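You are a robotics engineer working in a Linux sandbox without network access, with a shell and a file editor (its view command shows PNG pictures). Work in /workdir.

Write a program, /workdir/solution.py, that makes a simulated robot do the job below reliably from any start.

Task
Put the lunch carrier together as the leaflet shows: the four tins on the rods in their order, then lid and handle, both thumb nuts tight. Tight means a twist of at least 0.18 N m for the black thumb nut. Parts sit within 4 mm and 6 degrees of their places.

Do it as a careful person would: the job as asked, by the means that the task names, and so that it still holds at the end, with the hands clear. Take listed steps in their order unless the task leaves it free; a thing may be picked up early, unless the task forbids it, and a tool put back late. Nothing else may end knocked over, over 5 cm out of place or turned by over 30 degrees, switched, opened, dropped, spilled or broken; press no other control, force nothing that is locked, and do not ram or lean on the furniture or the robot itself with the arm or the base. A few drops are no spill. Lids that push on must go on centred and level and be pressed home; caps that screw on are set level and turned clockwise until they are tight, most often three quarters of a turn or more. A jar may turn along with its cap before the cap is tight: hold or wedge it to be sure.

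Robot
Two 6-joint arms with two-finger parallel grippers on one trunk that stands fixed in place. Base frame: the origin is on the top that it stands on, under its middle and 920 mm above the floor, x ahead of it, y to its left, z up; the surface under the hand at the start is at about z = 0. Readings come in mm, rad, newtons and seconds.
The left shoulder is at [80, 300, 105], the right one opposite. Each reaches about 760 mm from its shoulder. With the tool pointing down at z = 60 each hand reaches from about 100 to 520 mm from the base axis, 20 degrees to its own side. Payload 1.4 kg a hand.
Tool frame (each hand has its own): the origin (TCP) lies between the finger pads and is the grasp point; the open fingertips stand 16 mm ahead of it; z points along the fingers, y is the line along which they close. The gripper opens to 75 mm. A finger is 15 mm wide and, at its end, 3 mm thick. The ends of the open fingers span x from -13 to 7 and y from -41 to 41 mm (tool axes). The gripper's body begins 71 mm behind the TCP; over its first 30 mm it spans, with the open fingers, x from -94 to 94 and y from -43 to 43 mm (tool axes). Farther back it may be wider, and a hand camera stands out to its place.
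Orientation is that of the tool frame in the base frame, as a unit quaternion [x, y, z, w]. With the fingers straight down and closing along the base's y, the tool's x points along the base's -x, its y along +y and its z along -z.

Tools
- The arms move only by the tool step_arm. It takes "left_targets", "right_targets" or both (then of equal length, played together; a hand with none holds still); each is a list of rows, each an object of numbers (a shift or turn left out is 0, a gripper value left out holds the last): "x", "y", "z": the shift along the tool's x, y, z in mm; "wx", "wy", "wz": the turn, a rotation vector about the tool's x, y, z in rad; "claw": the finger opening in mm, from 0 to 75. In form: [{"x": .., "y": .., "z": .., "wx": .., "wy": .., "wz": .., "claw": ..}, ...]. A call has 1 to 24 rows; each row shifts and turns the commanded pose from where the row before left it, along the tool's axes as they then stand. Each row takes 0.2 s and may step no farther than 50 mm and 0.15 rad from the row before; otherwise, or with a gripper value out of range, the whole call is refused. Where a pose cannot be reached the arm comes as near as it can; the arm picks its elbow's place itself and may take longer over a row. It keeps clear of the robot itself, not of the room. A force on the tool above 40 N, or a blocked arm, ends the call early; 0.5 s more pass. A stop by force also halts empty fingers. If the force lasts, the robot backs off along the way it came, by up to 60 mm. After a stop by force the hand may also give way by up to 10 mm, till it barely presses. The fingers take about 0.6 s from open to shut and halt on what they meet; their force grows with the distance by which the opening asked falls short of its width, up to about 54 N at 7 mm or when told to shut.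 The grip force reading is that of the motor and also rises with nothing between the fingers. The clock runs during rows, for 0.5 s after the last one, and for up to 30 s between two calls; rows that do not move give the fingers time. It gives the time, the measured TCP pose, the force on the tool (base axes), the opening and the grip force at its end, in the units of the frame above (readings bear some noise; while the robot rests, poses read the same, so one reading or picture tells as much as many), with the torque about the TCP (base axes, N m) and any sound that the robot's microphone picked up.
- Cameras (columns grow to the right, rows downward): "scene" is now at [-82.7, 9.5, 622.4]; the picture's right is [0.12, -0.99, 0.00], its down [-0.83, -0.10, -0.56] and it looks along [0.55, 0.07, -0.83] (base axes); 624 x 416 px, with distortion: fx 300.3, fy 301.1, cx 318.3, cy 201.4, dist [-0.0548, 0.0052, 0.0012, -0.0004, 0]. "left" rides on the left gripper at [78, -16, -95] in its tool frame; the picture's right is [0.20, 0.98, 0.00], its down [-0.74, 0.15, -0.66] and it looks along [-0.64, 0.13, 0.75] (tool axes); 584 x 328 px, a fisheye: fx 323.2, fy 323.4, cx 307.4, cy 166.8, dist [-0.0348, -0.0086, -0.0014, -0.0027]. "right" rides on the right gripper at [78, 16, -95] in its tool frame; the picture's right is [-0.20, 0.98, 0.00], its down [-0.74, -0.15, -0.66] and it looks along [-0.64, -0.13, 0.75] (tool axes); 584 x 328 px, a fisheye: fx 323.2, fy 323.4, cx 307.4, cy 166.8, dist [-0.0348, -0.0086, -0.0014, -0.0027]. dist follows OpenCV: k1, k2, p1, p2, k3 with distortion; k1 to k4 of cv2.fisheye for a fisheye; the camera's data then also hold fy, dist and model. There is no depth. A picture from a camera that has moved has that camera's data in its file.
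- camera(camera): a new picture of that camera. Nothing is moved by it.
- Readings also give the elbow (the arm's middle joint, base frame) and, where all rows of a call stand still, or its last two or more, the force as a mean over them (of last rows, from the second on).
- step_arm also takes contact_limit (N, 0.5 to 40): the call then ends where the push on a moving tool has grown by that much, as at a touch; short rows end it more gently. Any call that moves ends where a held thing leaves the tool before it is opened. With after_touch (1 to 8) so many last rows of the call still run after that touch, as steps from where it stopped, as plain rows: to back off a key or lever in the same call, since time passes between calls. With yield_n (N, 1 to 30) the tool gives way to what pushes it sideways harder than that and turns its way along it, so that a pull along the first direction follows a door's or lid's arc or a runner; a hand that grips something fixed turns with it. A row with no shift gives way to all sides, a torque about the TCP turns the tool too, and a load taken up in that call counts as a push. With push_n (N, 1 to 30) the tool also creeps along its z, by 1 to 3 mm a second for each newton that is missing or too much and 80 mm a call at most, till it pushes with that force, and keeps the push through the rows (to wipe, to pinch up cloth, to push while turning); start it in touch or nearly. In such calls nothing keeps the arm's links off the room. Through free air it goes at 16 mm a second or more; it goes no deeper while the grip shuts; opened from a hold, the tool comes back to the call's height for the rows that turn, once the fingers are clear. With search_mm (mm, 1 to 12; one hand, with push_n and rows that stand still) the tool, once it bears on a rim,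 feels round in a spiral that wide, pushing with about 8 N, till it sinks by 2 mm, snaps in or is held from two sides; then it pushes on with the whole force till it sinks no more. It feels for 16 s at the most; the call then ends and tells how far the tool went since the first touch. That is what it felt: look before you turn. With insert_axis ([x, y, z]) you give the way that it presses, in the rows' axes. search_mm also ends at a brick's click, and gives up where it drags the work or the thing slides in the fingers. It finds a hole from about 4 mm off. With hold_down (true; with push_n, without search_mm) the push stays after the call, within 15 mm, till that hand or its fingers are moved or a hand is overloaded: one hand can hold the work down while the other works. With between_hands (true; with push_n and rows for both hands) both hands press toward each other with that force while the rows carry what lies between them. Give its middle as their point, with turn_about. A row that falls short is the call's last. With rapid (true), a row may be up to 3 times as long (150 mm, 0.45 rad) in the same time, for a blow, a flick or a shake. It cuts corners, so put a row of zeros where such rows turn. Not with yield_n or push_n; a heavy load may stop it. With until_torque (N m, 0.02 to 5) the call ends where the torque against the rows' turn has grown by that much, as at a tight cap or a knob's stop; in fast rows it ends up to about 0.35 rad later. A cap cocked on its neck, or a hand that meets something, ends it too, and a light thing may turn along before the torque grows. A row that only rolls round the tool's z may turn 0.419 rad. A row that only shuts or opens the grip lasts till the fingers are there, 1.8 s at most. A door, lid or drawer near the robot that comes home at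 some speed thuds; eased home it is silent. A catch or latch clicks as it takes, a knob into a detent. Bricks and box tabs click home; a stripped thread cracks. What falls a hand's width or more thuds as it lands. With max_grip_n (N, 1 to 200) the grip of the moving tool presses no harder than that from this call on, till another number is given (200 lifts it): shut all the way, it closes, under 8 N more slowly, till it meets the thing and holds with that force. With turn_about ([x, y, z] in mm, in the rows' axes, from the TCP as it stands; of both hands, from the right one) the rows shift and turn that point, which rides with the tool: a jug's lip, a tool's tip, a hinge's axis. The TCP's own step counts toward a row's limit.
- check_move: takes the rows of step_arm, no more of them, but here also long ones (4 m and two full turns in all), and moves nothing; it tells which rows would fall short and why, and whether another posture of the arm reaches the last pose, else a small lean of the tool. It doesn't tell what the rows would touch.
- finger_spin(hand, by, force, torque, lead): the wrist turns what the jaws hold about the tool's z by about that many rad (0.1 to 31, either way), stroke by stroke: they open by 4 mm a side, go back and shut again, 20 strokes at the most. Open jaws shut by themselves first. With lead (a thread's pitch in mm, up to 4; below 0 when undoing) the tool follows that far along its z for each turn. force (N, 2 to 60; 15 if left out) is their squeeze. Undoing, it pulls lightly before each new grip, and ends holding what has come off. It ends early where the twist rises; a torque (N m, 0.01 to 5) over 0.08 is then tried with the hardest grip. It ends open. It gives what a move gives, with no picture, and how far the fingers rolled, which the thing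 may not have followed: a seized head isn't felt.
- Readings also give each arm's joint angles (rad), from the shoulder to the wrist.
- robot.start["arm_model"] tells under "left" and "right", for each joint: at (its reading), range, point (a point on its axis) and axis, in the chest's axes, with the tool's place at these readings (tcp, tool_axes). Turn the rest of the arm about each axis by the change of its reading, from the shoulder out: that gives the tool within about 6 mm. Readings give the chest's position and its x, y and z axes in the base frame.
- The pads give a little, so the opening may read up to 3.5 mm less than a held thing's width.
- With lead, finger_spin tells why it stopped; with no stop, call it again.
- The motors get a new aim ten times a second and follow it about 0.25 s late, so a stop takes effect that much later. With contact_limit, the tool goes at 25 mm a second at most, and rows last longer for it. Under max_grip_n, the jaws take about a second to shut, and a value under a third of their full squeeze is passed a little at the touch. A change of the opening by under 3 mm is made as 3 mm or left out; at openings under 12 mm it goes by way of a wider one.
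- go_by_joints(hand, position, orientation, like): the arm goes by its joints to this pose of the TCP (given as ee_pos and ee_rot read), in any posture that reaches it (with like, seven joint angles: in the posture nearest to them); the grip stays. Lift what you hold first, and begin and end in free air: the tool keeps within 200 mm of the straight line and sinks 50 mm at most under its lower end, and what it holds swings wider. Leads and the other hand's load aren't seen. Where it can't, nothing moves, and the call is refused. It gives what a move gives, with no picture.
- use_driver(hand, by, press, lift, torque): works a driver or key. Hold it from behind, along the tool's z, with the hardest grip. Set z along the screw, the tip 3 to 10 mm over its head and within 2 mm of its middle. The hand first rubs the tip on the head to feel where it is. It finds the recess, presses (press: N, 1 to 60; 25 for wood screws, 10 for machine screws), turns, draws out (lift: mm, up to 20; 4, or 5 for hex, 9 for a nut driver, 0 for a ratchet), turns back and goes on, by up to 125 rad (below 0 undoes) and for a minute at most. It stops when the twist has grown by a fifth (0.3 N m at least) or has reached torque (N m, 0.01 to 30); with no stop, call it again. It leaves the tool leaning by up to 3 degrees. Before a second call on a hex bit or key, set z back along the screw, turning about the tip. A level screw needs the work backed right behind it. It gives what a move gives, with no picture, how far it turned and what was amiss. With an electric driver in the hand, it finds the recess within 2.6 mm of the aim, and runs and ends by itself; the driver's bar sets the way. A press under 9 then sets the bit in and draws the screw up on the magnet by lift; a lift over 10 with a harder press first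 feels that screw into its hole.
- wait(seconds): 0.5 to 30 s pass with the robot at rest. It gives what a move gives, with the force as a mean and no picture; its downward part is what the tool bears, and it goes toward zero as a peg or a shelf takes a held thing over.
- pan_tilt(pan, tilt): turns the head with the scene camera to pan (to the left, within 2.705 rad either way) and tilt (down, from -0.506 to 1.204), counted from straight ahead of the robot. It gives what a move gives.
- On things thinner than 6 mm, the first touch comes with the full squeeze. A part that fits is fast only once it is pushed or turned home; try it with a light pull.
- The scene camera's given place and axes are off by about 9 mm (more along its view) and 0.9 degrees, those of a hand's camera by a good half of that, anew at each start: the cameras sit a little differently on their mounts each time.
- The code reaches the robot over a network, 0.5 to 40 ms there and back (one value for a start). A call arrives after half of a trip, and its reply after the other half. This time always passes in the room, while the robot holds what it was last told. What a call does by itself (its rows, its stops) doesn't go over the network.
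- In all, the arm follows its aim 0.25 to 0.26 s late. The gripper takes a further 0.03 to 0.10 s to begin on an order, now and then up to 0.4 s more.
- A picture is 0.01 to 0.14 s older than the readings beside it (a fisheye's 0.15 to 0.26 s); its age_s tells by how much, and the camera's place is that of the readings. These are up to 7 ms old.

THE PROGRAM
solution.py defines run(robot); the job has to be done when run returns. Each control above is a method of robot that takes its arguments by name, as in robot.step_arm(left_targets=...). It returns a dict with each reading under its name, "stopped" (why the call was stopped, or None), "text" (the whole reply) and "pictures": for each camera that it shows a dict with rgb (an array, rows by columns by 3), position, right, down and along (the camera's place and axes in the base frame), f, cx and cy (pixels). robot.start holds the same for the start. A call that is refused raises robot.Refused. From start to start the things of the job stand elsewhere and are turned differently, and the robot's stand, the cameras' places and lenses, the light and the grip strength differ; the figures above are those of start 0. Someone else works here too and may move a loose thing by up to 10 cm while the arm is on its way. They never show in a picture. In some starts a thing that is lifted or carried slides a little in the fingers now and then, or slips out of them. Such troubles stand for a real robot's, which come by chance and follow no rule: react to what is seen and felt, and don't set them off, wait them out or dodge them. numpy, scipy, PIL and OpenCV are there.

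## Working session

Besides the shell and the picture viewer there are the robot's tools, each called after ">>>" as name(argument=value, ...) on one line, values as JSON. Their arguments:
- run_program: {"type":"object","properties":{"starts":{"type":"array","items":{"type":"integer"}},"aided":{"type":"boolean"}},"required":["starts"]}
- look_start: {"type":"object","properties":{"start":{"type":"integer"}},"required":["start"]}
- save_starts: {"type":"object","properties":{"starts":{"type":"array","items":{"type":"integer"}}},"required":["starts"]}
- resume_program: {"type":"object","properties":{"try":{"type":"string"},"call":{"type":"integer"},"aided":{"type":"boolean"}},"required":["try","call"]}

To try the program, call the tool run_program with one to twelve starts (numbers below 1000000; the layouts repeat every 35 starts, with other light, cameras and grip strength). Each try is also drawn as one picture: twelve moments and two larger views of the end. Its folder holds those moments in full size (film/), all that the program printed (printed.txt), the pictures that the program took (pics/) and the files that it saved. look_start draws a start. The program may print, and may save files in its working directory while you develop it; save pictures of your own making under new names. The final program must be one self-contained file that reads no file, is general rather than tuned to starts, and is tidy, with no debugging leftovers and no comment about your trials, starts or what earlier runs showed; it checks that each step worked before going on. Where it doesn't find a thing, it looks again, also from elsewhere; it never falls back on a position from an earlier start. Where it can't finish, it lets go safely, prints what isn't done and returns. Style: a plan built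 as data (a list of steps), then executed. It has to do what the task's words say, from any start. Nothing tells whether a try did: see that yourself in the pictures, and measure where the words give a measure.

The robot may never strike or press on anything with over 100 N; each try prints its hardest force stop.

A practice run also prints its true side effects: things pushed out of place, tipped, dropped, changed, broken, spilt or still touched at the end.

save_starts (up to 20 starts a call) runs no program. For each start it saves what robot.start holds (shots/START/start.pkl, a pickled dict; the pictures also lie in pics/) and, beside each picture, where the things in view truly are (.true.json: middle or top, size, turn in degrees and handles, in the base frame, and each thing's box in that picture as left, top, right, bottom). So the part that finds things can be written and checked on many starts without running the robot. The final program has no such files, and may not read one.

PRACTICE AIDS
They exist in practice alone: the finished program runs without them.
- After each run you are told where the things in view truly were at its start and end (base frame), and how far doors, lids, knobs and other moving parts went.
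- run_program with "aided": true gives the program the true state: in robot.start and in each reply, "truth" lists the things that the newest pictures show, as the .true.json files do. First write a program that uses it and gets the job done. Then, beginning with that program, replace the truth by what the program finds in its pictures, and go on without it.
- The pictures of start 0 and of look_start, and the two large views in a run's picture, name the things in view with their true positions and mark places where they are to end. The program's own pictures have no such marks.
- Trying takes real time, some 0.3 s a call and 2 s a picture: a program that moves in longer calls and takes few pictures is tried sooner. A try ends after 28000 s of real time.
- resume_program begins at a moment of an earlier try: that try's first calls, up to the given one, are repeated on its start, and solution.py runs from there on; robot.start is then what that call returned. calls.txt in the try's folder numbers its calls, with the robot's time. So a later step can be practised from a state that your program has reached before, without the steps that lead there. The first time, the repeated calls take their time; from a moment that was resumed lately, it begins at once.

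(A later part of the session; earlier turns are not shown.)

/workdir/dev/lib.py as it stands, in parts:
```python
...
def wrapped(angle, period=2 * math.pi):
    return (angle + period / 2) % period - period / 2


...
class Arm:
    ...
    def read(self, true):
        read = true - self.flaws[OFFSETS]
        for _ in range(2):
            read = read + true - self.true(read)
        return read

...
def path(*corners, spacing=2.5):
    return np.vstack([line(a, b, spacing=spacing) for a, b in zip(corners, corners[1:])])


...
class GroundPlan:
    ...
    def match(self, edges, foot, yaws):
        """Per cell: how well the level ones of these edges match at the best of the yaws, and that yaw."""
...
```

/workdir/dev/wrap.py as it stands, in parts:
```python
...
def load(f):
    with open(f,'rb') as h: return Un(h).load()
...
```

```bash
cd /workdir; cat /tmp/dry_all.txt | cut -c1-200; for s in 0 17 19 20 6 13 26 31; do echo "## $s"; grep -a 'Could not\|While\|checkpoint.*\(find\|stand\|rods\|start the\|tighten\)\|Traceback\|Error\|turners\|variant' runs/024_start$s/printed.txt | cut -c1-170; done
```

```text
0 [367 165] R-5 fr:l fr:l R60 y98 bl:l wh:r aside wh:l re:l gr:l [m17 8s put_on_rods] li:r aside li:l ha:r aside ha:l nu:l w45 nu:r w45 l t65 3 r t85 97 W70 | 945s robot 130 pics 116s cpu
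1 [359 202] R45 R45 y95 bl:l [m6 20s approach] FAIL no clear way for the left arm put_on_rods>travel>route>route | 26s robot 4 pics 67s cpu
2 [397  87] R65 R65 y90 bl:l wh:r aside wh:l re:l [m17 9s put_on_rods] gr:l [m17 8s put_on_rods] li:r aside li:l ha:r aside ha:l nu:l w45 nu:r w45 l t85 3 r t85 95 W85 | 858s robot 126 pics 103s cpu
3 [338  94] R5 fr:l R45 y63 bl:l wh:r aside wh:l re:l gr:l li:r ha:r nu:l w40 nu:r w45 [m17 19s approach] l t85 -22 r t85 82 W60 | 789s robot 120 pics 124s cpu
4 [389 129] R-10 fr:l fr:l [m17 15s approach] [m17 18s park] R65 y100 bl:l [m17 49s put_on_rods] wh:r [m24 11s park] aside wh:l re:l [m11 28s put_on_rods] gr:l li:r aside li:l ha:r aside ha:l nu:l w45
5 [346  94] R-5 fr:l fr:r R65 y101 bl:l wh:r aside wh:l re:l gr:l [m17 14s put_on_rods] li:r ha:r aside ha:l nu:l w45 nu:r w45 l t65 8 r t85 103 W90 | 879s robot 126 pics 138s cpu
6 [386  87] R-5 fr:l [m17 9s park] fr:l R65 y101 bl:l aside [m17 12s put_aside] bl:l wh:r aside wh:l re:l gr:l [m11 17s put_on_rods] li:r aside li:l ha:r aside ha:l nu:l w45 nu:r w45 l t75 13 r t85 10
7 [365 162] R0 fr:l fr:l R60 y99 bl:l aside [m11 18s put_aside] bl:l wh:l re:l [m11 26s put_on_rods] gr:l [m17 26s put_on_rods] li:r aside li:l ha:r aside ha:l [m17 13s put_on_rods] nu:l w45 nu:r w45 
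8 [344 227] R-5 fr:l fr:l R35 y85 bl:l aside [m17 20s put_aside] bl:l wh:l aside wh:l re:l [m17 11s put_on_rods] gr:l [m11 21s put_on_rods] li:r aside li:l ha:l aside [m11 18s put_aside] ha:l nu:l w25
9 [369 136] R35 fr:l R55 y86 bl:l [m17 12s put_on_rods] wh:r aside wh:l re:l [m17 11s put_on_rods] gr:l [m17 12s put_on_rods] li:r aside li:l [m17 8s put_on_rods] ha:r aside ha:l nu:l w45 nu:r w45 l t
10 [344 185] R30 fr:l fr:l R50 y99 bl:l aside bl:l wh:l re:l [m17 13s put_on_rods] gr:l li:r aside li:l ha:l aside [m11 20s put_aside] ha:l nu:l w45 nu:r w45 l t55 -2 r t85 92 W60 | 893s robot 130 pic
11 [396  92] R65 R65 y88 bl:l wh:r aside wh:l re:l gr:l li:r aside li:l ha:r aside ha:l nu:l w45 nu:r w45 l t85 3 r t85 90 W80 | 860s robot 126 pics 117s cpu
12 [349 107] R-5 fr:l fr:l R65 y96 bl:l [m17 8s put_on_rods] wh:r [m17 8s views_from] [m17 9s views_from] re:l [m17 9s put_on_rods] gr:l [m17 12s put_on_rods] li:r ha:r aside ha:l nu:l w45 nu:r w45 l 
13 [389  94] R-5 fr:l fr:l R65 y100 bl:l wh:r aside wh:l re:l [m17 18s put_on_rods] gr:l [m17 8s put_on_rods] li:r aside li:l ha:r aside ha:l nu:l w45 nu:r w45 l t75 13 r t85 105 W95 | 879s robot 130 
14 [354  83] R65 R65 y86 bl:l [m17 15s put_on_rods] wh:r aside wh:l re:l gr:l [m17 12s put_on_rods] li:r ha:r nu:l w45 nu:r w45 l t75 -2 r t85 90 W80 | 810s robot 118 pics 179s cpu
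15 [349 120] R-5 fr:l fr:r R65 y103 bl:l [m17 9s put_on_rods] wh:r aside wh:l re:l gr:l [m17 9s put_on_rods] li:r aside li:l [m17 10s approach] ha:r aside ha:l nu:l w45 nu:r w45 l t55 -2 r t85 97 W75 
16 [403  74] R65 R65 y97 bl:l wh:r aside wh:l re:l gr:l li:r aside li:l ha:r aside ha:l nu:l w45 nu:r w45 l t85 13 r t85 100 W95 | 827s robot 126 pics 97s cpu
17 [390 138] R-5 fr:l fr:r R60 y101 bl:l [m17 8s put_on_rods] wh:r aside wh:l re:l [m17 13s put_on_rods] gr:l li:r aside li:l ha:r aside ha:l nu:l w45 nu:r w45 l t75 13 r t85 102 W85 | 917s robot 130 
18 [295  42] R65 R65 y90 bl:l wh:r [m17 8s put_on_rods] re:l [m17 8s put_on_rods] gr:l [m17 8s put_on_rods] li:r ha:r nu:l w45 nu:r w45 l t55 -12 r t85 93 W80 | 713s robot 114 pics 118s cpu
19 [346 209] R-20 fr:l fr:r R40 y101 bl:l aside bl:l wh:l re:l gr:l li:r aside li:l ha:l aside [m11 17s put_aside] ha:l nu:l w40 nu:r w40 l t55 -3 r t85 90 W55 | 904s robot 130 pics 129s cpu
20 [350 223] R-20 fr:l fr:r [m11 9s park] R35 y89 bl:l aside [m11 23s put_aside] bl:l [m17 8s put_on_rods] wh:l aside wh:l re:l [m11 18s put_on_rods] gr:l [m17 8s put_on_rods] li:r aside li:l ha:l asi
21 [390 118] R-5 fr:l fr:l R65 y101 bl:l wh:r aside wh:l re:l [m17 8s put_on_rods] gr:l li:r aside li:l ha:r aside ha:l nu:l w45 nu:r w45 l t75 13 r t85 103 W90 | 935s robot 130 pics 115s cpu
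22 [370 140] R-5 fr:l fr:r R60 y103 bl:l wh:r aside wh:l re:l [m17 12s put_on_rods] gr:l li:r aside li:l ha:l nu:l w45 nu:r w45 l t65 8 r t85 100 W80 | 868s robot 126 pics 115s cpu
23 [438  47] R60 R60 y101 bl:l [m11 16s put_on_rods] wh:r aside wh:l re:l gr:l li:r aside li:l ha:r aside ha:l nu:r aside nu:l w45 nu:r w45 r t85 98 l t85 8 W90 | 889s robot 130 pics 115s cpu
24 [432 107] R60 R60 y92 bl:l wh:r aside wh:l re:l gr:l li:r aside li:l ha:r aside ha:l nu:l w45 nu:r w45 l t85 8 r t85 95 W85 | 854s robot 126 pics 109s cpu
25 [385 131] R-5 fr:l fr:l R65 y98 bl:l aside bl:l wh:r aside wh:l re:l [m17 12s put_on_rods] gr:l [m17 10s put_on_rods] li:r aside li:l ha:r aside ha:l [m11 11s approach] nu:l w45 nu:r w45 l t75 8 r 
26 [343  71] R65 R65 y104 bl:l wh:r re:l [m17 8s put_on_rods] gr:l [m17 9s park] li:r ha:r [m11 15s park] nu:l w45 nu:r w45 l t65 8 r t85 108 W95 | 782s robot 114 pics 174s cpu
27 [349 111] R-5 fr:l fr:l R65 y96 bl:l [m17 8s put_on_rods] wh:r aside wh:l re:l gr:l [m17 9s put_on_rods] li:r aside li:l [m17 8s approach] ha:r aside ha:l nu:l w45 nu:r w45 l t65 3 r t85 98 W80 | 9
28 [389 107] R-5 fr:l fr:l R65 y100 bl:l [m17 8s put_on_rods] wh:r aside wh:l re:l [m17 11s put_on_rods] gr:l [m17 9s put_on_rods] li:r aside li:l ha:r aside ha:l nu:l w45 nu:r w45 l t75 13 r t85 103 
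29 [352 190] R50 R50 y100 bl:l aside bl:l wh:r aside wh:l re:l gr:l li:r aside li:l ha:r aside ha:l nu:l w45 nu:r w45 l t55 -2 r t85 92 W60 | 894s robot 130 pics 112s cpu
30 [385  96] R65 R65 y90 bl:l [m17 9s put_on_rods] wh:r aside wh:l re:l [m17 9s put_on_rods] gr:l li:r aside li:l ha:r aside ha:l nu:l w45 nu:r w45 l t75 3 r t85 95 W85 | 874s robot 126 pics 116s cpu
31 [406 149] R55 R55 y89 bl:l wh:r aside wh:l re:l [m17 9s put_on_rods] gr:l li:r aside li:l ha:r aside ha:l nu:l w45 nu:r w45 l t75 3 r t85 92 W75 | 872s robot 126 pics 103s cpu
32 [385  61] R-5 fr:l fr:l R65 y87 bl:l [m17 10s put_on_rods] wh:r aside wh:l re:l gr:l li:r ha:r nu:l w45 nu:r w45 l t85 3 r t85 90 W85 | 863s robot 122 pics 114s cpu
33 [353  90] R-5 fr:l R45 y127 bl:l wh:r aside wh:l re:l gr:l li:r [m11 9s views_from] ha:r [m6 18s views_from] [m11 14s views_from] nu:l w45 nu:r w40 r t85 108 l t55 5 W75 | 880s robot 120 pics 187s 
34 [368 185] R35 fr:l R50 y98 bl:l wh:l re:l [m17 10s put_on_rods] gr:l [m17 13s put_on_rods] li:r aside li:l ha:l nu:l w45 nu:r w45 l t65 3 r t85 92 W65 | 766s robot 120 pics 98s cpu
## 0
variant 30 0.45 4
== checkpoint 64 find the parts t=136 real=329
== checkpoint 220 stand the frame within reach of both hands t=498 real=805
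== checkpoint 304 put the blue tin on the rods t=702 real=1163
== checkpoint 419 put the white tin on the rods t=934 real=1558
== checkpoint 548 put the red tin on the rods t=1188 real=1966
== checkpoint 603 put the green tin on the rods t=1300 real=2104
== checkpoint 686 put the lid on the rods t=1473 real=2305
== checkpoint 773 put the handle on the rods t=1642 real=2497
== checkpoint 828 start the left nut t=1758 real=2690
== checkpoint 900 start the right nut t=1893 real=2919
turners [('left', 55, -2, 65), ('right', 85, 92, 65)]
Could not tighten both nuts: the second nut is not where it was
turners [('left', 55, -2, 70), ('right', 85, 95, 70)]
Could not tighten both nuts: the second nut is not where it was
turners [('left', 55, -12, 60), ('right', 85, 85, 60)]
Could not tighten both nuts: the second nut is not where it was
turners [('left', 55, -17, 60), ('right', 85, 80, 60)]
Could not tighten both nuts: a hand has missed its nut
== checkpoint 1870 tighten both nuts t=3868 real=7020
## 17
variant 200 0.6 4
== checkpoint 64 find the parts t=137 real=372
== checkpoint 298 stand the frame within reach of both hands t=659 real=1047
== checkpoint 357 put the blue tin on the rods t=789 real=1241
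Could not put the white tin on the rods: the white tin is not where it was
Could not put the white tin on the rods: no grip on the white tin that suits its place
== checkpoint 700 put the white tin on the rods t=1509 real=2151
== checkpoint 763 put the red tin on the rods t=1649 real=2339
Could not put the green tin on the rods: the fingers don't hold the green tin
== checkpoint 894 put the green tin on the rods t=1919 real=2655
== checkpoint 973 put the lid on the rods t=2081 real=2853
== checkpoint 1051 put the handle on the rods t=2246 real=3062
== checkpoint 1089 start the left nut t=2325 real=3171
== checkpoint 1129 start the right nut t=2413 real=3298
Could not tighten both nuts: the second nut is not where it was
turners [('left', 65, 13, 85), ('right', 85, 105, 85)]
turners [('left', 65, 8, 80), ('right', 85, 102, 80)]
turners [('left', 75, 13, 80), ('right', 85, 100, 80)]
turners [('left', 75, -2, 65), ('right', 85, 87, 65)]
turners [('left', 75, -18, 50), ('right', 85, 80, 50)]
turners [('left', 75, -22, 45), ('right', 85, 80, 45)]
turners [('left', 85, -28, 35), ('right', 85, 78, 35)]
== checkpoint 1674 tighten both nuts t=3536 real=5261
## 19
variant 40 0.5 8
Could not find the parts: not found: second nut
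== checkpoint 252 find the parts t=623 real=992
== checkpoint 546 stand the frame within reach of both hands t=1318 real=1813
== checkpoint 630 put the blue tin on the rods t=1498 real=2037
== checkpoint 687 put the white tin on the rods t=1614 real=2174
== checkpoint 775 put the red tin on the rods t=1800 real=2429
== checkpoint 831 put the green tin on the rods t=1926 real=2612
== checkpoint 909 put the lid on the rods t=2080 real=2794
Could not put the handle on the rods: no clear way for the left arm
== checkpoint 1083 put the handle on the rods t=2451 real=3241
== checkpoint 1125 start the left nut t=2540 real=3377
== checkpoint 1162 start the right nut t=2627 real=3508
turners [('left', 55, -12, 40), ('right', 85, 85, 40)]
turners [('left', 55, -3, 55), ('right', 85, 90, 55)]
== checkpoint 1620 tighten both nuts t=3467 real=5494
## 20
variant 30 0.45 4
== checkpoint 64 find the parts t=137 real=362
Could not stand the frame within reach of both hands: the frame doesn't slide: stopped in row 24 (left hand): the arm was blocked; the commanded pose is now the measured 
== checkpoint 373 stand the frame within reach of both hands t=844 real=1281
== checkpoint 452 put the blue tin on the rods t=1033 real=1582
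== checkpoint 541 put the white tin on the rods t=1218 real=1846
Could not put the red tin on the rods: the fingers don't hold the red tin
== checkpoint 673 put the red tin on the rods t=1499 real=2117
== checkpoint 735 put the green tin on the rods t=1633 real=2282
Could not put the lid on the rods: the lid is not where it was
== checkpoint 910 put the lid on the rods t=2007 real=2686
== checkpoint 991 put the handle on the rods t=2173 real=2901
== checkpoint 1032 start the left nut t=2253 real=3028
== checkpoint 1074 start the right nut t=2345 real=3161
turners [('left', 75, -8, 50), ('right', 85, 77, 50)]
Could not tighten both nuts: the second nut is not where it was
Could not tighten both nuts: the first nut is not where it was
Could not tighten both nuts: the first nut is not where it was
turners [('left', 75, -8, 45), ('right', 85, 78, 45)]
turners [('left', 85, -12, 35), ('right', 85, 72, 35)]
turners [('left', 75, -22, 30), ('right', 85, 70, 30)]
turners [('left', 75, -28, 25), ('right', 85, 70, 25)]
Could not tighten both nuts: no room to turn the nuts
== checkpoint 1704 tighten both nuts t=3552 real=4731
## 6
variant 200 1.0 4
== checkpoint 64 find the parts t=136 real=365
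== checkpoint 221 stand the frame within reach of both hands t=502 real=893
== checkpoint 288 put the blue tin on the rods t=676 real=1200
== checkpoint 371 put the white tin on the rods t=851 real=1477
== checkpoint 431 put the red tin on the rods t=999 real=1741
Could not put the green tin on the rods: the left arm stopped on its way: stopped in row 1 (left hand): the held thing left the tool; the commanded pose is now the measur
While putting back: the fingers don't hold the green tin
== checkpoint 595 put the green tin on the rods t=1356 real=2155
== checkpoint 674 put the lid on the rods t=1511 real=2343
== checkpoint 751 put the handle on the rods t=1684 real=2573
Could not start the left nut: the first nut is not where it was
== checkpoint 870 start the left nut t=1950 real=2894
== checkpoint 909 start the right nut t=2028 real=3018
turners [('left', 85, 3, 85), ('right', 85, 95, 85)]
turners [('left', 85, -2, 80), ('right', 85, 90, 80)]
Could not tighten both nuts: the second nut is not where it was
turners [('left', 85, -17, 60), ('right', 85, 80, 60)]
turners [('left', 85, -32, 45), ('right', 85, 77, 45)]
turners [('left', 85, -47, 30), ('right', 85, 75, 30)]
turners [('left', 75, -58, 25), ('right', 85, 72, 25)]
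Could not tighten both nuts: no room to turn the nuts
Could not tighten both nuts: no room to turn the nuts
Could not tighten both nuts: no room to turn the nuts
== checkpoint 1545 tighten both nuts t=3402 real=5342
## 13
variant 200 0.6 4
== checkpoint 64 find the parts t=136 real=357
== checkpoint 225 stand the frame within reach of both hands t=498 real=859
== checkpoint 313 put the blue tin on the rods t=698 real=1247
== checkpoint 397 put the white tin on the rods t=888 real=1537
== checkpoint 475 put the red tin on the rods t=1057 real=1866
== checkpoint 529 put the green tin on the rods t=1168 real=2028
## 26
variant 200 1.0 4
== checkpoint 64 find the parts t=136 real=372
== checkpoint 64 stand the frame within reach of both hands t=136 real=372
== checkpoint 125 put the blue tin on the rods t=311 real=701
== checkpoint 188 put the white tin on the rods t=497 real=1033
== checkpoint 246 put the red tin on the rods t=639 real=1264
== checkpoint 310 put the green tin on the rods t=786 real=1522
== checkpoint 468 put the lid on the rods t=1228 real=2262
== checkpoint 549 put the handle on the rods t=1399 real=2497
== checkpoint 589 start the left nut t=1488 real=2644
== checkpoint 641 start the right nut t=1587 real=2791
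turners [('left', 55, 3, 90), ('right', 85, 105, 90)]
Could not tighten both nuts: turning the nuts: stopped in row 5 (left hand): the held thing left the tool; the commanded pose is now the measured one
turners [('left', 65, -12, 70), ('right', 85, 85, 70)]
turners [('left', 75, -32, 50), ('right', 85, 80, 50)]
turners [('left', 75, -37, 45), ('right', 85, 82, 45)]
Could not tighten both nuts: the first nut is not where it was
turners [('left', 75, -58, 25), ('right', 85, 80, 25)]
turners [('left', 75, -68, 20), ('right', 75, 68, 20)]
Could not tighten both nuts: no room to turn the nuts
Could not tighten both nuts: no room to turn the nuts
== checkpoint 1315 tighten both nuts t=3078 real=5562
## 31
variant 40 0.5 8
== checkpoint 64 find the parts t=136 real=366
== checkpoint 64 stand the frame within reach of both hands t=136 real=367
== checkpoint 118 put the blue tin on the rods t=298 real=641
== checkpoint 202 put the white tin on the rods t=476 real=932
== checkpoint 262 put the red tin on the rods t=610 real=1145
== checkpoint 317 put the green tin on the rods t=727 real=1362
== checkpoint 390 put the lid on the rods t=890 real=1623
== checkpoint 469 put the handle on the rods t=1051 real=1857
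== checkpoint 508 start the left nut t=1128 real=1973
Could not start the right nut: the second nut is not where it was
== checkpoint 619 start the right nut t=1382 real=2241
turners [('left', 75, 3, 75), ('right', 85, 92, 75)]
turners [('left', 75, -2, 70), ('right', 85, 88, 70)]
turners [('left', 85, -8, 55), ('right', 85, 77, 55)]
turners [('left', 85, -18, 45), ('right', 85, 75, 45)]
turners [('left', 85, -22, 40), ('right', 85, 75, 40)]
turners [('left', 75, -32, 40), ('right', 85, 75, 40)]
turners [('left', 75, -42, 30), ('right', 85, 72, 30)]
turners [('left', 75, -47, 25), ('right', 85, 72, 25)]
== checkpoint 1203 tighten both nuts t=2579 real=4947
```

View /workdir/runs/024_start19/film.png

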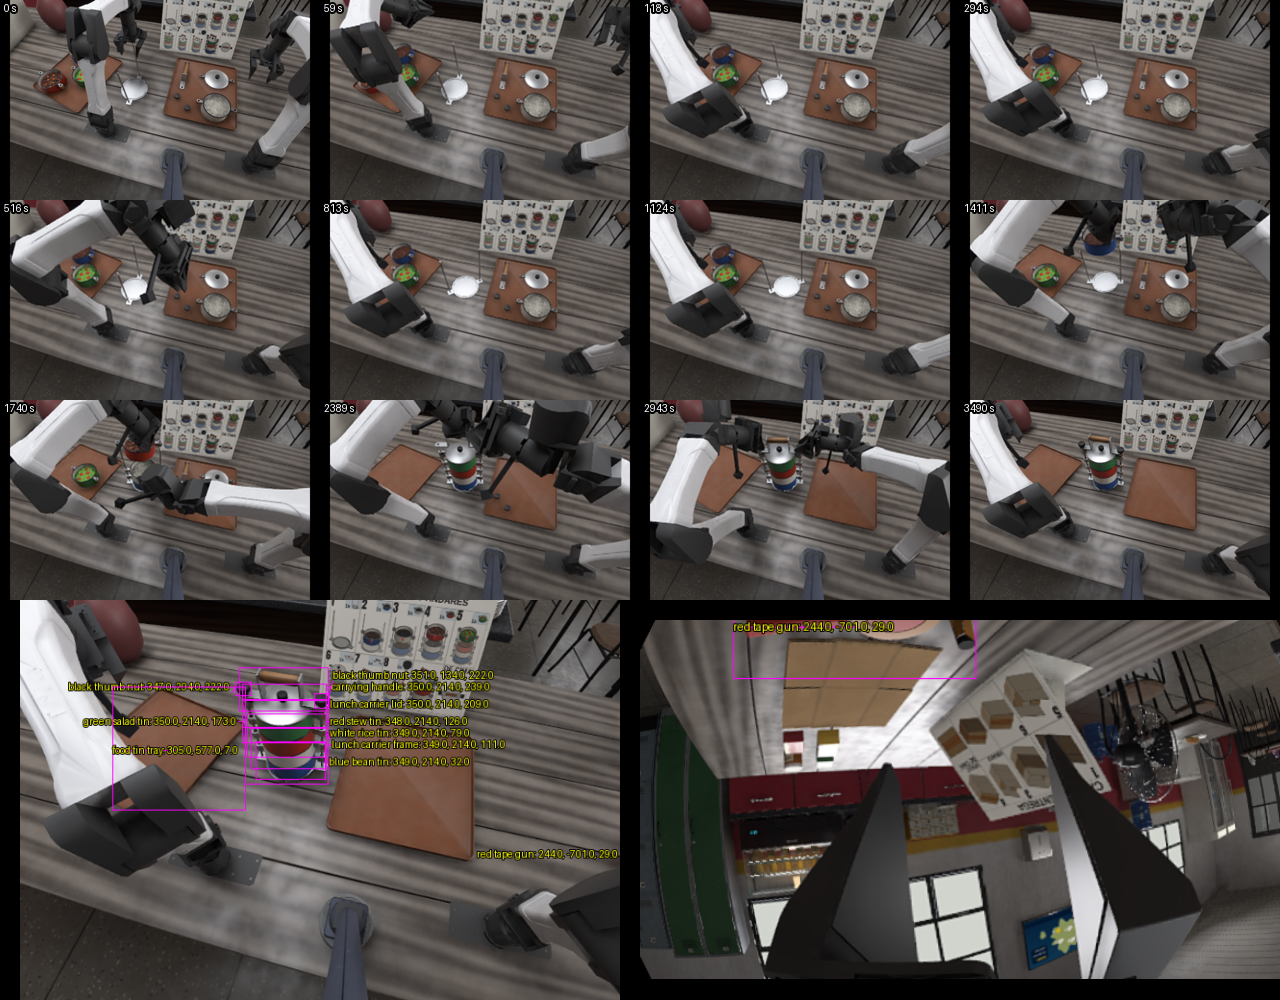

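```bash
cd /workdir && P(){ sed -n '/checkpoint.*start the right nut/,$p' runs/024_start$1/printed.txt | grep -av 'fit#\|checkpoint\|^ *$' | tr -s ' ' | cut -c1-215; }; P 31 | head -50
```

```text
turners [('left', 75, 3, 75), ('right', 85, 92, 75)]
 G [644] l a-0.4 z220.91 b2.6 off[1.5 0.7] o25.5 Tz-0.01 | r a-0.5 z221.20 b-2.2 off[-0.8 -1.9] o25.2 Tz-0.03 TRUE (407 228 228 y78 t0) (404 107 315 y120 t2) (405 69 228 y136 t0)
 [645] l a37.3/38 Tz0.13 o25.5 F[-4 0 -1] m[-0.2 0. -1.2] | r a37.0/38 Tz0.14 o25.2 F[ 1 -1 1] m[-0.3 0.8 1.8] 
 [646] l a75.0/75 Tz0.01 o25.5 F[-1 -5 1] m[ 0.9 0.4 -0.9] | r a74.2/75 Tz0.12 o25.2 F[-6 -7 0] m[-0.5 1.2 0.9] 
 G [651] l a-0.9 z220.70 b1.4 off[2. 4.] o25.8 Tz-0.02 | r a-0.7 z221.00 b0.7 off[-1.8 1.7] o25.8 Tz-0.08 TRUE (410 232 228 y5 t0) (404 107 315 y120 t2) (404 72 228 y61 t0)
 [652] l a36.4/38 Tz0.12 o25.8 F[-5 2 0] m[0.7 2.7 0.5] | r a36.4/38 Tz0.12 o25.8 F[3 2 0] m[-1.9 2.4 0.2] 
 [653] l a74.2/75 Tz0.09 o25.8 F[ 2 -2 1] m[5.8 3. 0.6] | r a73.4/75 Tz0.13 o25.8 F[-4 -4 1] m[-2.4 3.5 -1. ] 
 G [658] l a-1.0 z220.50 b2.7 off[8.1 6.5] o25.8 Tz0.07 | r a-0.4 z220.79 b-0.1 off[-3.1 4.3] o25.5 Tz-0.06 TRUE (417 235 228 y-63 t0) (404 107 315 y120 t2) (403 75 228 y-13 t0)
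 [659] l a36.3/38 Tz0.04 o25.8 F[-5 4 0] m[ 1.3 3.9 -0.7] | r a35.8/38 Tz0.12 o25.5 F[2 1 0] m[-2.6 3.9 1.2] 
 [660] l a74.3/75 Tz0.08 o25.8 F[ 1 -3 0] m[ 2.1 3. -0.6] | r a73.7/75 Tz0.08 o25.5 F[-5 -5 -1] m[-1.5 3.3 0. ] 
 G [665] l a-0.4 z220.29 b4.1 off[8.1 6.3] o25.5 Tz-0.09 | r a-0.9 z220.58 b0.1 off[-2.5 4. ] o25.8 Tz-0.09 TRUE (415 234 228 y-136 t0) (404 107 315 y120 t2) (403 75 228 y-87 t0)
 [666] l a36.0/38 Tz0.11 o25.5 F[-5 0 0] m[ 0.9 2.2 -1.1] | r a36.0/38 Tz0.17 o25.8 F[4 4 1] m[-2. 3.1 -0.1] 
 [667] l a74.5/75 Tz0.07 o25.5 F[-2 -3 0] m[ 1.4 1.3 -0.8] | r a73.8/75 Tz0.15 o25.8 F[-3 -5 0] m[-1.1 3.6 -0.7] 
 G [672] l a-0.9 z220.08 b0.8 off[3.7 5.7] o25.8 Tz-0.10 | r a-0.8 z220.38 b1.3 off[-1.8 4.6] o25.5 Tz-0.01 TRUE (412 234 228 y157 t0) (404 107 315 y120 t2) (404 74 228 y-162 t0)
 [673] l a35.1/38 Tz0.12 o25.8 F[0 0 0] m[ 3.4 4.2 -0.3] | r a36.5/38 Tz0.12 o25.5 F[5 6 0] m[-0.9 3.8 0.4] 
 [674] l a74.1/75 Tz0.08 o25.8 F[ 0 -1 -1] m[ 4.5 3.4 -0.2] | r a73.7/75 Tz0.08 o25.5 F[-4 -5 0] m[-1.3 3.6 -0.5] 
 G [679] l a-0.7 z219.87 b1.7 off[6.5 5.7] o25.8 Tz-0.02 | r a-0.6 z220.17 b1.1 off[-3. 5.2] o25.8 Tz-0.14 TRUE (415 234 227 y87 t0) (404 107 315 y120 t2) (403 74 227 y123 t0)
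 [680] l a35.6/38 Tz0.11 o25.8 F[-5 2 0] m[ 1.8 4. -1.1] | r a36.4/38 Tz0.12 o25.8 F[ 5 6 -2] m[-2. 4.2 0.4] 
 [681] l a73.7/75 Tz0.09 o25.8 F[ 1 -1 0] m[ 5.7 3.7 -1.2] | r a73.3/75 Tz0.12 o25.8 F[-5 -5 1] m[-2.1 4.9 -1. ] 
 G [686] l a-0.9 z219.66 b3.3 off[9.1 6.8] o25.5 Tz-0.12 | r a-1.0 z219.96 b-0.2 off[-4.4 4.9] o25.5 Tz-0.09 TRUE (417 235 227 y14 t0) (404 107 315 y120 t2) (401 76 227 y48 t0)
 [687] l a36.0/38 Tz0.15 o25.5 F[-6 1 0] m[ 1.7 3.5 -0.8] | r a35.7/38 Tz0.15 o25.5 F[1 1 3] m[-3.6 5.1 0. ] 
 [688] l a74.5/75 Tz0.04 o25.5 F[-6 -2 0] m[ 0.4 1.3 -0.4] | r a73.9/75 Tz0.12 o25.5 F[-4 -5 0] m[-0.7 3.1 -0.3] 
 G [693] l a-1.1 z219.45 b2.2 off[5.5 5.8] o25.8 Tz-0.06 | r a-0.9 z219.76 b1.1 off[-1.8 5.7] o25.8 Tz-0.09 TRUE (412 234 227 y-57 t0) (404 107 315 y120 t2) (404 74 227 y-27 t0)
 [694] l a36.0/38 Tz0.10 o25.8 F[-2 0 1] m[ 4.1 3.4 -0. ] | r a36.7/38 Tz0.13 o25.8 F[ 6 6 -2] m[-0.8 4.4 0.4] 
 [695] l a73.9/75 Tz0.09 o26.1 F[ 3 -1 1] m[ 5.8 3.2 -0.5] | r a73.6/75 Tz0.15 o25.8 F[-5 -5 0] m[-1.8 5. -1.2] 
 G [700] l a-1.2 z219.25 b-0.4 off[6.2 6.8] o25.5 Tz-0.03 | r a-1.1 z219.55 b-1.8 off[-4.6 4.9] o25.5 Tz-0.01 TRUE (416 235 227 y-129 t0) (404 107 315 y120 t2) (401 76 227 y-102 t0)
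 [701] l a35.3/38 Tz0.14 o25.5 F[-4 2 0] m[ 2.7 5.9 -1.4] | r a35.8/38 Tz0.13 o25.5 F[0 0 1] m[-4.2 5.1 1. ] 
 [702] l a74.6/75 Tz0.10 o25.5 F[-5 -1 0] m[-1.9 1.9 -1.2] | r a74.8/75 Tz0.08 o25.5 F[-7 -7 0] m[0.4 1.2 0.1] 
 G [707] l a-0.9 z219.04 b-0.0 off[-1. 5.2] o25.8 Tz0.08 | r a-0.8 z219.34 b-1.2 off[-0.2 0.7] o25.8 Tz-0.07 TRUE (409 232 227 y160 t0) (404 107 315 y120 t2) (405 72 227 y-178 t0)
 [708] l a35.8/38 Tz0.12 o25.8 F[-6 1 0] m[ 2.3 4.2 -1. ] | r a35.9/38 Tz0.11 o25.8 F[-1 -1 -1] m[-1.8 3.3 0.4] 
 [709] l a73.7/75 Tz0.10 o25.8 F[-2 0 -1] m[ 2. 3.4 -0.9] | r a74.5/75 Tz0.12 o25.8 F[-6 -7 0] m[-0.4 2.1 -0.6] 
 G [714] l a-0.4 z218.83 b1.4 off[3.4 4.7] o25.8 Tz-0.05 | r a-0.5 z219.13 b0.6 off[-1.2 2.8] o25.5 Tz-0.08 TRUE (412 233 226 y97 t0) (404 107 315 y120 t2) (405 73 226 y107 t0)
 [715] l a36.0/38 Tz0.13 o25.8 F[-5 2 0] m[ 1.5 3.8 -1.2] | r a36.6/38 Tz0.09 o25.5 F[ 1 1 -4] m[-0.6 3.1 1.1] 
 [716] l a73.8/75 Tz-0.01 o25.8 F[7 6 3] m[ 6. 4.3 -1.5] | r a73.6/75 Tz0.13 o25.5 F[-2 -4 0] m[-1.3 4.2 0.3] 
 G [721] l a-0.6 z218.62 b2.0 off[8.1 6.4] o26.1 Tz-0.13 | r a-0.6 z218.92 b1.4 off[-2.4 5.8] o25.8 Tz0.01 TRUE (417 235 226 y31 t0) (404 107 315 y120 t2) (404 75 226 y33 t0)
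 [722] l a35.8/38 Tz0.08 o26.1 F[ 0 0 -1] m[ 2.7 3.4 -1.3] | r a36.1/38 Tz0.14 o25.8 F[ 3 5 -5] m[-1.4 4.5 0.8] 
 [723] l a74.3/75 Tz0.14 o26.1 F[ 0 -3 0] m[ 4.6 3.4 -1.5] | r a73.4/75 Tz0.15 o25.8 F[-2 -4 1] m[-1.3 4.9 -0.8] 
 G [728] l a-1.0 z218.41 b3.8 off[10.5 7.7] o25.5 Tz0.11 | r a-0.9 z218.72 b-1.3 off[-2.6 4.4] o25.5 Tz-0.12 TRUE (417 235 226 y-42 t0) (404 107 315 y120 t2) (403 75 226 y-41 t0)
 [729] l a36.6/38 Tz0.15 o25.5 F[-4 0 0] m[ 0.4 2. -1.5] | r a35.7/38 Tz0.10 o25.5 F[1 1 0] m[-2.5 4.4 -0.4] 
 [730] l a74.7/75 Tz0.07 o25.5 F[ 0 -4 1] m[ 1.2 1.5 -1.2] | r a73.1/75 Tz0.11 o25.5 F[-6 -5 1] m[-2.8 5.4 -1.6] 
 G [735] l a-1.2 z218.20 b0.9 off[5.4 7.7] o25.8 Tz-0.05 | r a-0.5 z218.51 b0.4 off[-3.9 6.2] o25.8 Tz-0.04 TRUE (415 236 226 y-112 t0) (404 107 315 y120 t2) (402 77 226 y-115 t0)
 [736] l a35.3/38 Tz0.08 o25.8 F[-1 0 0] m[ 3.2 5.5 -0.9] | r a36.0/38 Tz0.15 o25.8 F[ 5 6 -1] m[-3.1 4.6 -0.3] 
 [737] l a73.9/75 Tz0.07 o25.8 F[-2 0 1] m[ 3.7 4. -1.1] | r a73.7/75 Tz0.10 o25.8 F[-5 -5 0] m[-1.6 4.3 -1.6] 
 G [742] l a-0.7 z217.99 b2.3 off[6.2 7.1] o25.8 Tz-0.07 | r a-0.5 z218.31 b-0.8 off[-2.8 4.3] o25.5 Tz-0.07 TRUE (415 235 226 y-173 t0) (404 107 315 y120 t2) (403 76 226 y170 t0)
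 [743] l a35.6/38 Tz0.09 o25.8 F[-4 2 0] m[ 2.7 4.7 -0.5] | r a35.9/38 Tz0.11 o25.5 F[5 4 0] m[-2.6 3.8 0.4] 
 [744] l a74.0/75 Tz0.08 o25.8 F[3 2 3] m[ 4.9 4. -0.4] | r a73.3/75 Tz0.17 o25.5 F[-6 -4 -1] m[-2.9 4.8 -0.8] 
 G [749] l a-0.9 z217.79 b0.7 off[7.1 7.6] o25.8 Tz-0.01 | r a-0.6 z218.10 b0.7 off[-3.4 5.9] o25.8 Tz-0.11 TRUE (417 236 226 y120 t0) (404 107 315 y120 t2) (402 76 225 y96 t0)
 [750] l a35.2/38 Tz0.12 o25.8 F[-1 0 -4] m[ 4.1 4.4 -0.6] | r a35.8/38 Tz0.12 o25.8 F[5 6 1] m[-3. 4.6 -0.2] 
 [751] l a73.9/75 Tz0.08 o25.8 F[ 0 -2 0] m[ 4.6 3.4 -1. ] | r a73.2/75 Tz0.13 o25.8 F[-6 -4 1] m[-2.4 4.7 -1.3] 
 G [756] l a-0.8 z217.58 b0.7 off[7.9 7.8] o25.8 Tz0.01 | r a-0.7 z217.90 b1.7 off[-3.8 6.7] o25.5 Tz-0.12 TRUE (417 235 225 y59 t0) (404 107 315 y120 t2) (402 76 225 y22 t0)
```

```bash
cd /workdir && P(){ sed -n '/checkpoint.*start the right nut/,$p' runs/024_start$1/printed.txt | grep -av 'fit#\|checkpoint\|^ *$' | tr -s ' ' | cut -c1-215; }; P 31 | tail -32; echo; P 6 | grep -av 'Could' | tail -32
```

```text
 G [1034] l a0.1 z215.13 b1.4 off[2.3 1.1] o24.9 Tz0.03 | r a-0.6 z213.66 b-3.5 off[-8.4 3.4] o25.8 Tz-0.03 TRUE (431 241 222 y-34 t0) (404 107 315 y120 t2) (354 101 222 y-45 t0)
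 [1035] l a8.0/9 Tz0.88 o25.2 F[ 1 -7 0] m[1.8 1.6 2.1] | r a6.2/9 Tz0.24 o25.5 F[ 4 6 -1] m[-7. 4.1 0.2] 
 [1037] r a15.6/18 Tz0.41 o24.9 F[ 2 3 -2] m[-6.3 5.4 0.3] 
 [1038] r a24.2/27 Tz0.55 o24.9 F[3 2 2] m[-6.7 5.8 -0.8] 
turners [('left', 85, -22, 40), ('right', 85, 75, 40)]
 G [1072] l a-0.2 z216.00 b-1.7 off[-1.4 1.1] o25.5 Tz0.04 | r a0.1 z214.83 b-1.3 off[ 0.3 -2. ] o26.1 Tz-0.16 TRUE (431 240 222 y-36 t0) (404 107 315 y120 t2) (352 101 222 y-48 t0)
 [1073] l a9.3/10 Tz0.55 o25.8 F[ 1 -5 -2] m[2.1 1.3 0.5] | r a7.8/10 Tz0.27 o26.1 F[1 0 1] m[-5.4 2.3 -0.1] 
 [1075] r a18.0/20 Tz0.26 o25.8 F[1 0 1] m[-4.9 2.9 -0.2] 
 [1076] r a27.5/30 Tz0.52 o25.5 F[-2 -4 0] m[-4.9 3.6 -0.7] 
 G [1082] l a0.2 z215.98 b1.3 off[ 3.7 -0.6] o25.2 Tz-0.16 | r a-0.5 z214.75 b-0.6 off[-6.2 2.7] o25.8 Tz-0.14 TRUE (434 240 222 y-39 t0) (404 107 315 y120 t2) (345 106 222 y-53 t0)
 [1083] l a9.3/10 Tz0.82 o25.2 F[ 0 -7 -3] m[ 1.8 -0.3 2.3] | r a4.6/10 Tz0.30 o25.8 F[-2 2 0] m[-14.7 7.2 -0.2] 
 [1085] r a14.7/20 Tz0.45 o26.1 F[-3 -1 0] m[-14.1 8.2 -0.8] 
 [1086] r a25.0/30 Tz0.36 o25.5 F[-9 -6 0] m[-12.1 9.6 -1.6] 
 [1087] r a35.1/40 Tz0.42 o25.2 F[-6 -4 0] m[-10.1 10.4 -1.3] 
turners [('left', 75, -32, 40), ('right', 85, 75, 40)]
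 G [1118] l a-0.1 z214.10 b-0.9 off[0. 0.9] o25.5 Tz-0.03 | r a-0.1 z214.65 b-3.3 off[ 0. -2.5] o25.5 Tz-0.08 TRUE (434 237 222 y-44 t0) (334 111 222 y-60 t0) (404 107 315 y120 t2)
 [1119] l a8.9/10 Tz0.33 o25.8 F[ 0 -6 0] m[ 2.8 1.7 -0.3] | r a7.9/10 Tz0.38 o25.5 F[5 3 0] m[-4.6 3.3 0.8] 
 [1120] l a19.9/20 Tz0.54 o25.8 F[ 2 -9 0] m[ 2. -1.6 -0.2] | r a14.7/20 Tz0.59 o25.5 F[0 2 3] m[-13.9 9. 0.4] 
turners [('left', 75, -42, 30), ('right', 85, 72, 30)]
 G [1155] l a-0.3 z214.65 b-0.7 off[-0.5 0.5] o25.8 Tz-0.05 | r a-0.3 z214.57 b-2.9 off[-0.8 -3.6] o25.8 Tz0.05 TRUE (435 232 222 y-53 t0) (318 122 222 y-70 t0) (404 107 315 y120 t2)
 [1156] l a9.0/10 Tz0.47 o26.1 F[ 0 -7 -1] m[ 1.9 1.2 -2.4] | r a8.4/10 Tz0.31 o25.5 F[2 2 1] m[-3.1 2.5 -0. ] 
 [1157] l a20.2/20 Tz0.21 o26.1 F[ 0 -9 0] m[ 0. -1. -2.2] | r a16.7/20 Tz0.64 o25.5 F[-3 -4 0] m[-9.2 5.5 -0.8] 
 [1159] l a30.1/30 Tz0.43 o25.5 F[-2 -7 0] m[-0.1 -0.6 -1.9] 
turners [('left', 75, -47, 25), ('right', 85, 72, 25)]
 G [1190] l a-0.6 z213.83 b0.9 off[ 1.9 -0.1] o25.8 Tz0.02 | r a-0.5 z215.15 b-2.5 off[-0.1 -1.6] o25.5 Tz-0.13 TRUE (436 228 222 y-59 t0) (309 131 222 y-77 t0) (404 107 315 y120 t2)
 [1191] l a7.9/8 Tz0.56 o25.8 F[ 0 -8 0] m[ 1.3 -1.3 -0.9] | r a6.5/8 Tz0.29 o25.2 F[5 6 0] m[-4.2 2.8 2. ] 
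 [1193] r a14.0/17 Tz0.47 o24.9 F[3 4 1] m[-4.6 3.7 1.4] 
 [1194] r a22.4/25 Tz0.39 o24.6 F[3 2 1] m[-4.5 4.6 1.1] 
 G [1199] l a0.1 z213.81 b0.9 off[ 2.2 -4.6] o25.5 Tz-0.09 | r a-0.3 z215.08 b0.5 off[-4.5 3.6] o25.8 Tz-0.05 TRUE (436 224 222 y-62 t0) (304 135 222 y-84 t0) (404 107 315 y120 t2)
 [1200] l a8.6/8 Tz0.52 o25.8 F[ 0 -10 0] m[ 0. -3. -0.6] | r a5.4/8 Tz0.52 o25.8 F[ 0 1 -3] m[-7.7 4.9 1.2] 
Done: tighten both nuts
Done: take the hands clear

 [1171] l a8.2/9 Tz0.36 o25.9 F[ 5 -4 0] m[ 0.2 0.6 -0.8] | r a6.2/9 Tz0.33 o25.2 F[4 0 1] m[-6.8 1. 1.3] 
 [1172] l a17.2/18 Tz0.28 o25.9 F[ 4 -4 0] m[ 1.6 2.5 -0.8] | r a12.6/18 Tz0.44 o25.2 F[-2 -4 1] m[-14.1 4.1 1.8] 
 [1173] l a24.3/27 Tz0.39 o25.9 F[ 1 -2 -6] m[ 3.7 5. -0.4] | r a18.7/27 Tz0.92 o25.2 F[-7 -8 3] m[-21.5 9.6 1.8] 
 [1174] l a31.7/36 Tz0.61 o25.9 F[ 3 -4 -1] m[ 6.3 7.5 -0.1] | r a28.0/36 Tz0.98 o25.2 F[-8 -9 6] m[-20. 12. 3.] 
 [1175] l a39.8/44 Tz0.66 o25.9 F[ 2 -4 0] m[ 8.7 8.9 -0.2] | r a38.7/44 Tz0.97 o25.2 F[-7 -9 6] m[-14.7 12.1 3.3] 
 [1176] l a47.5/53 Tz0.52 o25.9 F[ 3 -2 0] m[12.2 9.9 -0.4] | r a46.6/53 Tz1.68 o25.2 F[-14 -14 4] m[-14.8 16.1 3.5] 
 [1178] l a57.2/62 Tz0.48 o25.7 F[-1 1 1] m[12.1 8.3 -0.5] 
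 [1179] l a66.2/71 Tz1.15 o25.7 F[-2 -2 1] m[13.7 6.9 -0.7] 
turners [('left', 85, -17, 60), ('right', 85, 80, 60)]
 G [1296] l a-0.1 z214.18 b1.1 off[ 0.1 -0.5] o25.9 Tz-0.14 | r a-0.5 z216.61 b-3.1 off[-1.6 -3.4] o25.2 Tz-0.11 TRUE (418 183 222 y-49 t0) (342 182 336 y151 t0) (347 39 302 y91 t0) (361 34 222 y-150 t0)
 [1297] l a7.2/9 Tz0.80 o25.9 F[-2 -3 -2] m[ 1.5 2.7 -0.2] | r a4.7/9 Tz0.04 o25.2 F[-2 -4 2] m[-11.4 3.8 1.3] 
 [1298] l a15.0/17 Tz0.64 o25.9 F[-2 -2 -3] m[ 3.2 4.2 -0.6] | r a10.2/17 Tz0.26 o25.2 F[ 1 8 -1] m[-19.5 10.2 1.2] 
 [1299] l a23.3/26 Tz0.53 o25.7 F[ 0 -4 -2] m[ 5.4 5.1 -0.5] | r a16.2/26 Tz0.89 o25.0 F[-4 3 -1] m[-24.6 15.9 0.8] 
 [1300] l a31.0/34 Tz0.46 o25.2 F[-1 -3 0] m[ 7.8 6.5 -0.9] | r a23.3/34 Tz1.03 o25.0 F[-6 4 1] m[-26.6 21.6 0.7] 
 [1302] l a38.8/43 Tz1.01 o25.4 F[-2 -3 0] m[ 8.1 5.9 -1. ] 
turners [('left', 85, -32, 45), ('right', 85, 77, 45)]
 G [1334] l a0.2 z212.87 b1.2 off[ 1.1 -1.2] o25.9 Tz-0.07 | r a0.2 z214.71 b-1.6 off[ 0.6 -0.8] o25.9 Tz-0.14 TRUE (427 188 222 y-66 t0) (342 182 336 y151 t0) (330 61 222 y-167 t0) (347 39 302 y91 t0)
 [1335] l a8.8/9 Tz0.63 o25.9 F[-1 -9 -4] m[ 1.6 -2. 1.1] | r a5.9/9 Tz0.32 o25.9 F[2 3 2] m[-8.3 4.2 1.8] 
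 [1336] l a17.8/18 Tz0.49 o25.9 F[ 2 -10 0] m[ 0.2 -2.7 0.9] | r a11.1/18 Tz0.81 o25.9 F[0 2 2] m[-17.2 10.5 2.3] 
 [1337] l a27.6/27 Tz0.33 o25.4 F[ 0 -9 -1] m[-0.5 -3.6 0.5] | r a16.8/27 Tz1.26 o25.7 F[-7 -3 0] m[-25.8 18.5 1.3] 
 [1339] l a36.3/36 Tz0.90 o25.4 F[-6 -8 0] m[-0.7 -2.6 0.4] 
 [1340] l a45.1/45 Tz0.71 o25.9 F[ 1 -6 4] m[-0.7 -1.4 0.5] 
turners [('left', 85, -47, 30), ('right', 85, 75, 30)]
 G [1373] l a-0.0 z211.93 b2.1 off[ 0.5 -1.7] o25.9 Tz-0.14 | r a-0.1 z215.03 b-2.0 off[ 0.4 -0.7] o25.2 Tz-0.09 TRUE (342 182 336 y151 t0) (426 179 222 y-81 t0) (299 83 222 y178 t0) (347 39 302 y91 t0)
 [1374] l a10.2/10 Tz0.68 o25.9 F[ -2 -10 -1] m[-1. -2.6 0.8] | r a6.4/10 Tz0.46 o25.2 F[4 5 0] m[-7.8 5.2 4.5] 
 [1375] l a21.1/20 Tz0.62 o25.7 F[ -1 -14 0] m[-2.6 -6. 1.3] | r a13.2/20 Tz0.95 o25.2 F[-1 1 0] m[-15.8 11.3 4. ] 
 [1376] l a30.2/30 Tz0.66 o25.2 F[ -1 -10 0] m[-1.2 -2.5 0.9] | r a24.4/30 Tz0.61 o25.4 F[-4 -2 1] m[-14.3 12.5 3. ] 
turners [('left', 75, -58, 25), ('right', 85, 72, 25)]
 G [1408] l a0.3 z211.99 b4.2 off[-0.6 -4.3] o25.9 Tz-0.10 | r a-0.8 z217.13 b-2.5 off[-0.5 -1.8] o25.0 Tz-0.04 TRUE (342 182 336 y151 t0) (423 169 222 y-91 t0) (281 96 222 y167 t0) (347 39 302 y91 t0)
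 [1409] l a8.8/8 Tz0.78 o25.9 F[ -2 -12 0] m[-2.8 -2.9 -1.1] | r a4.7/8 Tz0.50 o25.0 F[4 7 2] m[-8.2 6.1 5.4] 
 [1410] l a18.2/17 Tz0.68 o25.9 F[ -1 -13 -1] m[-4.8 -5.7 -0.8] | r a10.8/17 Tz0.91 o25.0 F[ 0 2 -1] m[-13.9 10.5 5.2] 
 [1411] l a26.0/25 Tz0.47 o25.2 F[ -5 -12 0] m[-4.6 -5.1 -0.9] | r a18.6/25 Tz0.88 o24.5 F[0 1 1] m[-14.3 13.2 5.1] 
```

```bash
cd /workdir && cat > dev/tw.py <<'E'
import sys,re; sys.path.insert(0,'/workdir/dev')
from wrap import *
run=sys.argv[1]; L={e[0]:e for e in load('runs/%s/log.pkl'%run)['log']}
txt=open('runs/%s/printed.txt'%run,errors='ignore').read()
rows=[]; prev=None
for l in txt.split('\n'):
    m=re.match(r'  G \[(\d+)\].*TRUE (.*)',l)
    if m:
        T=[list(map(float,re.findall(r'-?\d+',x))) for x in re.findall(r'\(.*?\)',m[2])]; T=[t for t in T if t[2]<232]
        T=sorted(T,key=lambda t:-t[1]); yaw=math.degrees(math.atan2(T[0][1]-T[1][1],T[0][0]-T[1][0]))
        rel=np.array([T[0][3]-yaw,T[1][3]-yaw]); 
        if rows: rows[-1][0]+=' d(rel) %s dyaw %.0f'%((-wrapped(rel-prev[0],360)).round(),yaw-prev[1])
        prev=rel,yaw; rows.append(['%s z %d %d'%(m[1],T[0][2],T[1][2]),[],[],min(T[0][2],T[1][2])])
    m=re.match(r'    \[(\d+)\] (.*)',l)
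    if m and rows:
        r=L[int(m[1])][3]
        for part in m[2].split(' | '):
            h={'l':'left','r':'right'}[part[0]]; a=float(re.search(r'a(-?[\d.]+)',part)[1])
            z=Rotation.from_quat(r[h+'_ee_rot']).as_matrix()[:,2]
            rows[-1][1+(h=='right')].append('%d:%d'%(round(a),round(100*(r[h+'_torque'][2]+np.cross(-0.004*z,r[h+'_force'])[2]))))
k=0
for r in rows:
    if r[3]<=223 and k<int(sys.argv[2]): k+=1; print(r[0],'\n    L',' '.join(r[1]),'\n    R',' '.join(r[2]))
E
for s in 31 6 19; do echo "## $s"; python3 dev/tw.py 024_start$s 13 | tail -27; done
```

```text
## 31
859 z 223 222 d(rel) [74. 72.] dyaw -1 
    L 8:12 17:16 26:14 35:17 45:20 54:21 64:20 74:12 
    R 8:21 18:16 27:21 36:19 46:18 54:21 64:23 73:25
872 z 223 222 d(rel) [69. 59.] dyaw -1 
    L 8:16 18:16 26:20 35:25 45:26 54:24 64:24 74:17 
    R 8:23 16:32 26:38 35:34 45:29 54:34 64:26 73:30
885 z 223 222 d(rel) [66.  4.] dyaw 1 
    L 7:24 17:21 26:28 35:20 45:20 54:31 64:19 74:13 
    R 8:23 16:51
899 z 222 222 d(rel) [62.  7.] dyaw -1 
    L 8:38 16:42 26:41 35:40 44:47 54:32 64:32 74:20 
    R 7:43 16:47 24:59
938 z 222 222 d(rel) [6. 6.] dyaw -7 
    L 7:41 16:27 24:42 32:53 
    R 6:30 15:30 24:43 31:50
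976 z 222 222 d(rel) [-1.  0.] dyaw -10 
    L 8:49 16:55 
    R 6:44 12:44
1012 z 222 222 d(rel) [0. 6.] dyaw -5 
    L 8:56 
    R 6:43 15:44 25:48 34:24 42:39
1023 z 222 222 d(rel) [-0.  5.] dyaw -0 
    L 8:53 
    R 7:28 15:41 24:46 33:33 43:37
1034 z 222 222 d(rel) [1. 2.] dyaw -1 
    L 8:86 
    R 6:24 16:41 24:56
## 6
1095 z 223 223 d(rel) [85. 85.] dyaw 1 
    L 42:8 85:12 
    R 41:10 84:13
1102 z 223 223 d(rel) [86. 88.] dyaw 2 
    L 8:4 18:12 28:10 37:-1 46:7 56:17 64:16 74:12 84:16 
    R 9:13 18:13 27:12 36:8 46:13 55:13 65:12 75:15 85:16
1116 z 223 223 d(rel) [81. 81.] dyaw -3 
    L 9:15 18:15 28:11 37:9 46:12 55:15 64:18 73:33 84:10 
    R 9:1 18:18 27:19 36:13 46:13 56:20 65:21 74:27 84:27
1130 z 222 222 d(rel) [83. 81.] dyaw -1 
    L 9:14 18:12 27:31 37:27 45:38 54:42 62:52 72:49 84:49 
    R 8:27 17:38 26:35 36:33 45:39 54:43 63:50 73:51 84:57
1170 z 222 222 d(rel) [37. 33.] dyaw -14 
    L 8:37 17:30 24:41 32:67 40:72 48:57 57:45 66:116 
    R 6:34 13:37 19:65 28:70 39:75 47:122
1296 z 222 222 d(rel) [1. 1.] dyaw -16 
    L 7:80 15:63 23:55 31:48 39:102 
    R 5:-1 10:41 16:87 23:95
1334 z 222 222 d(rel) [-1. -1.] dyaw -16 
    L 9:63 18:47 28:31 36:88 45:70 
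    R 6:36 11:85 17:102
1373 z 222 222 d(rel) [0. 1.] dyaw -10 
    L 10:65 21:57 30:63 
    R 6:53 13:95 24:52
1408 z 222 222 
    L 9:73 18:61 26:40 
    R 5:58 11:93 19:88
## 19
1494 z 223 223 d(rel) [40. 40.] dyaw 0 
    L 9:13 20:17 29:13 39:15 
    R 11:8 22:12 32:10 41:12
1503 z 223 223 d(rel) [37. 41.] dyaw -0 
    L 10:10 20:8 29:9 39:11 
    R 11:12 21:12 31:6 41:8
1537 z 223 223 d(rel) [55. 56.] dyaw -0 
    L 9:16 18:17 27:14 36:16 46:11 55:19 
    R 9:8 18:11 27:14 36:9 46:13 55:12
1548 z 223 223 d(rel) [54. 54.] dyaw -1 
    L 9:18 18:20 27:21 36:22 45:16 55:15 
    R 8:19 17:16 27:19 36:22 45:25 54:19
1559 z 223 222 d(rel) [45. 46.] dyaw -0 
    L 8:27 17:28 26:25 36:28 45:24 55:22 
    R 8:16 17:27 27:28 36:27 46:33 54:21
1570 z 222 222 d(rel) [51. 42.] dyaw -2 
    L 8:34 17:34 26:36 35:37 44:29 54:27 
    R 8:16 17:23 26:28 35:38 45:38 54:37
1581 z 222 222 d(rel) [31. 20.] dyaw -1 
    L 7:36 16:34 25:32 35:17 44:26 53:38 
    R 7:32 16:23 25:28 35:49 44:56
1593 z 222 222 d(rel) [28. 11.] dyaw -0 
    L 7:43 17:38 26:34 35:33 44:45 53:41 
    R 7:17 16:45 26:41 35:39 44:27 54:42
1604 z 222 222 d(rel) [9. 2.] dyaw -3 
    L 7:43 17:20 24:44 33:52 
    R 7:35 16:27 25:40 34:46 43:31 52:32
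```

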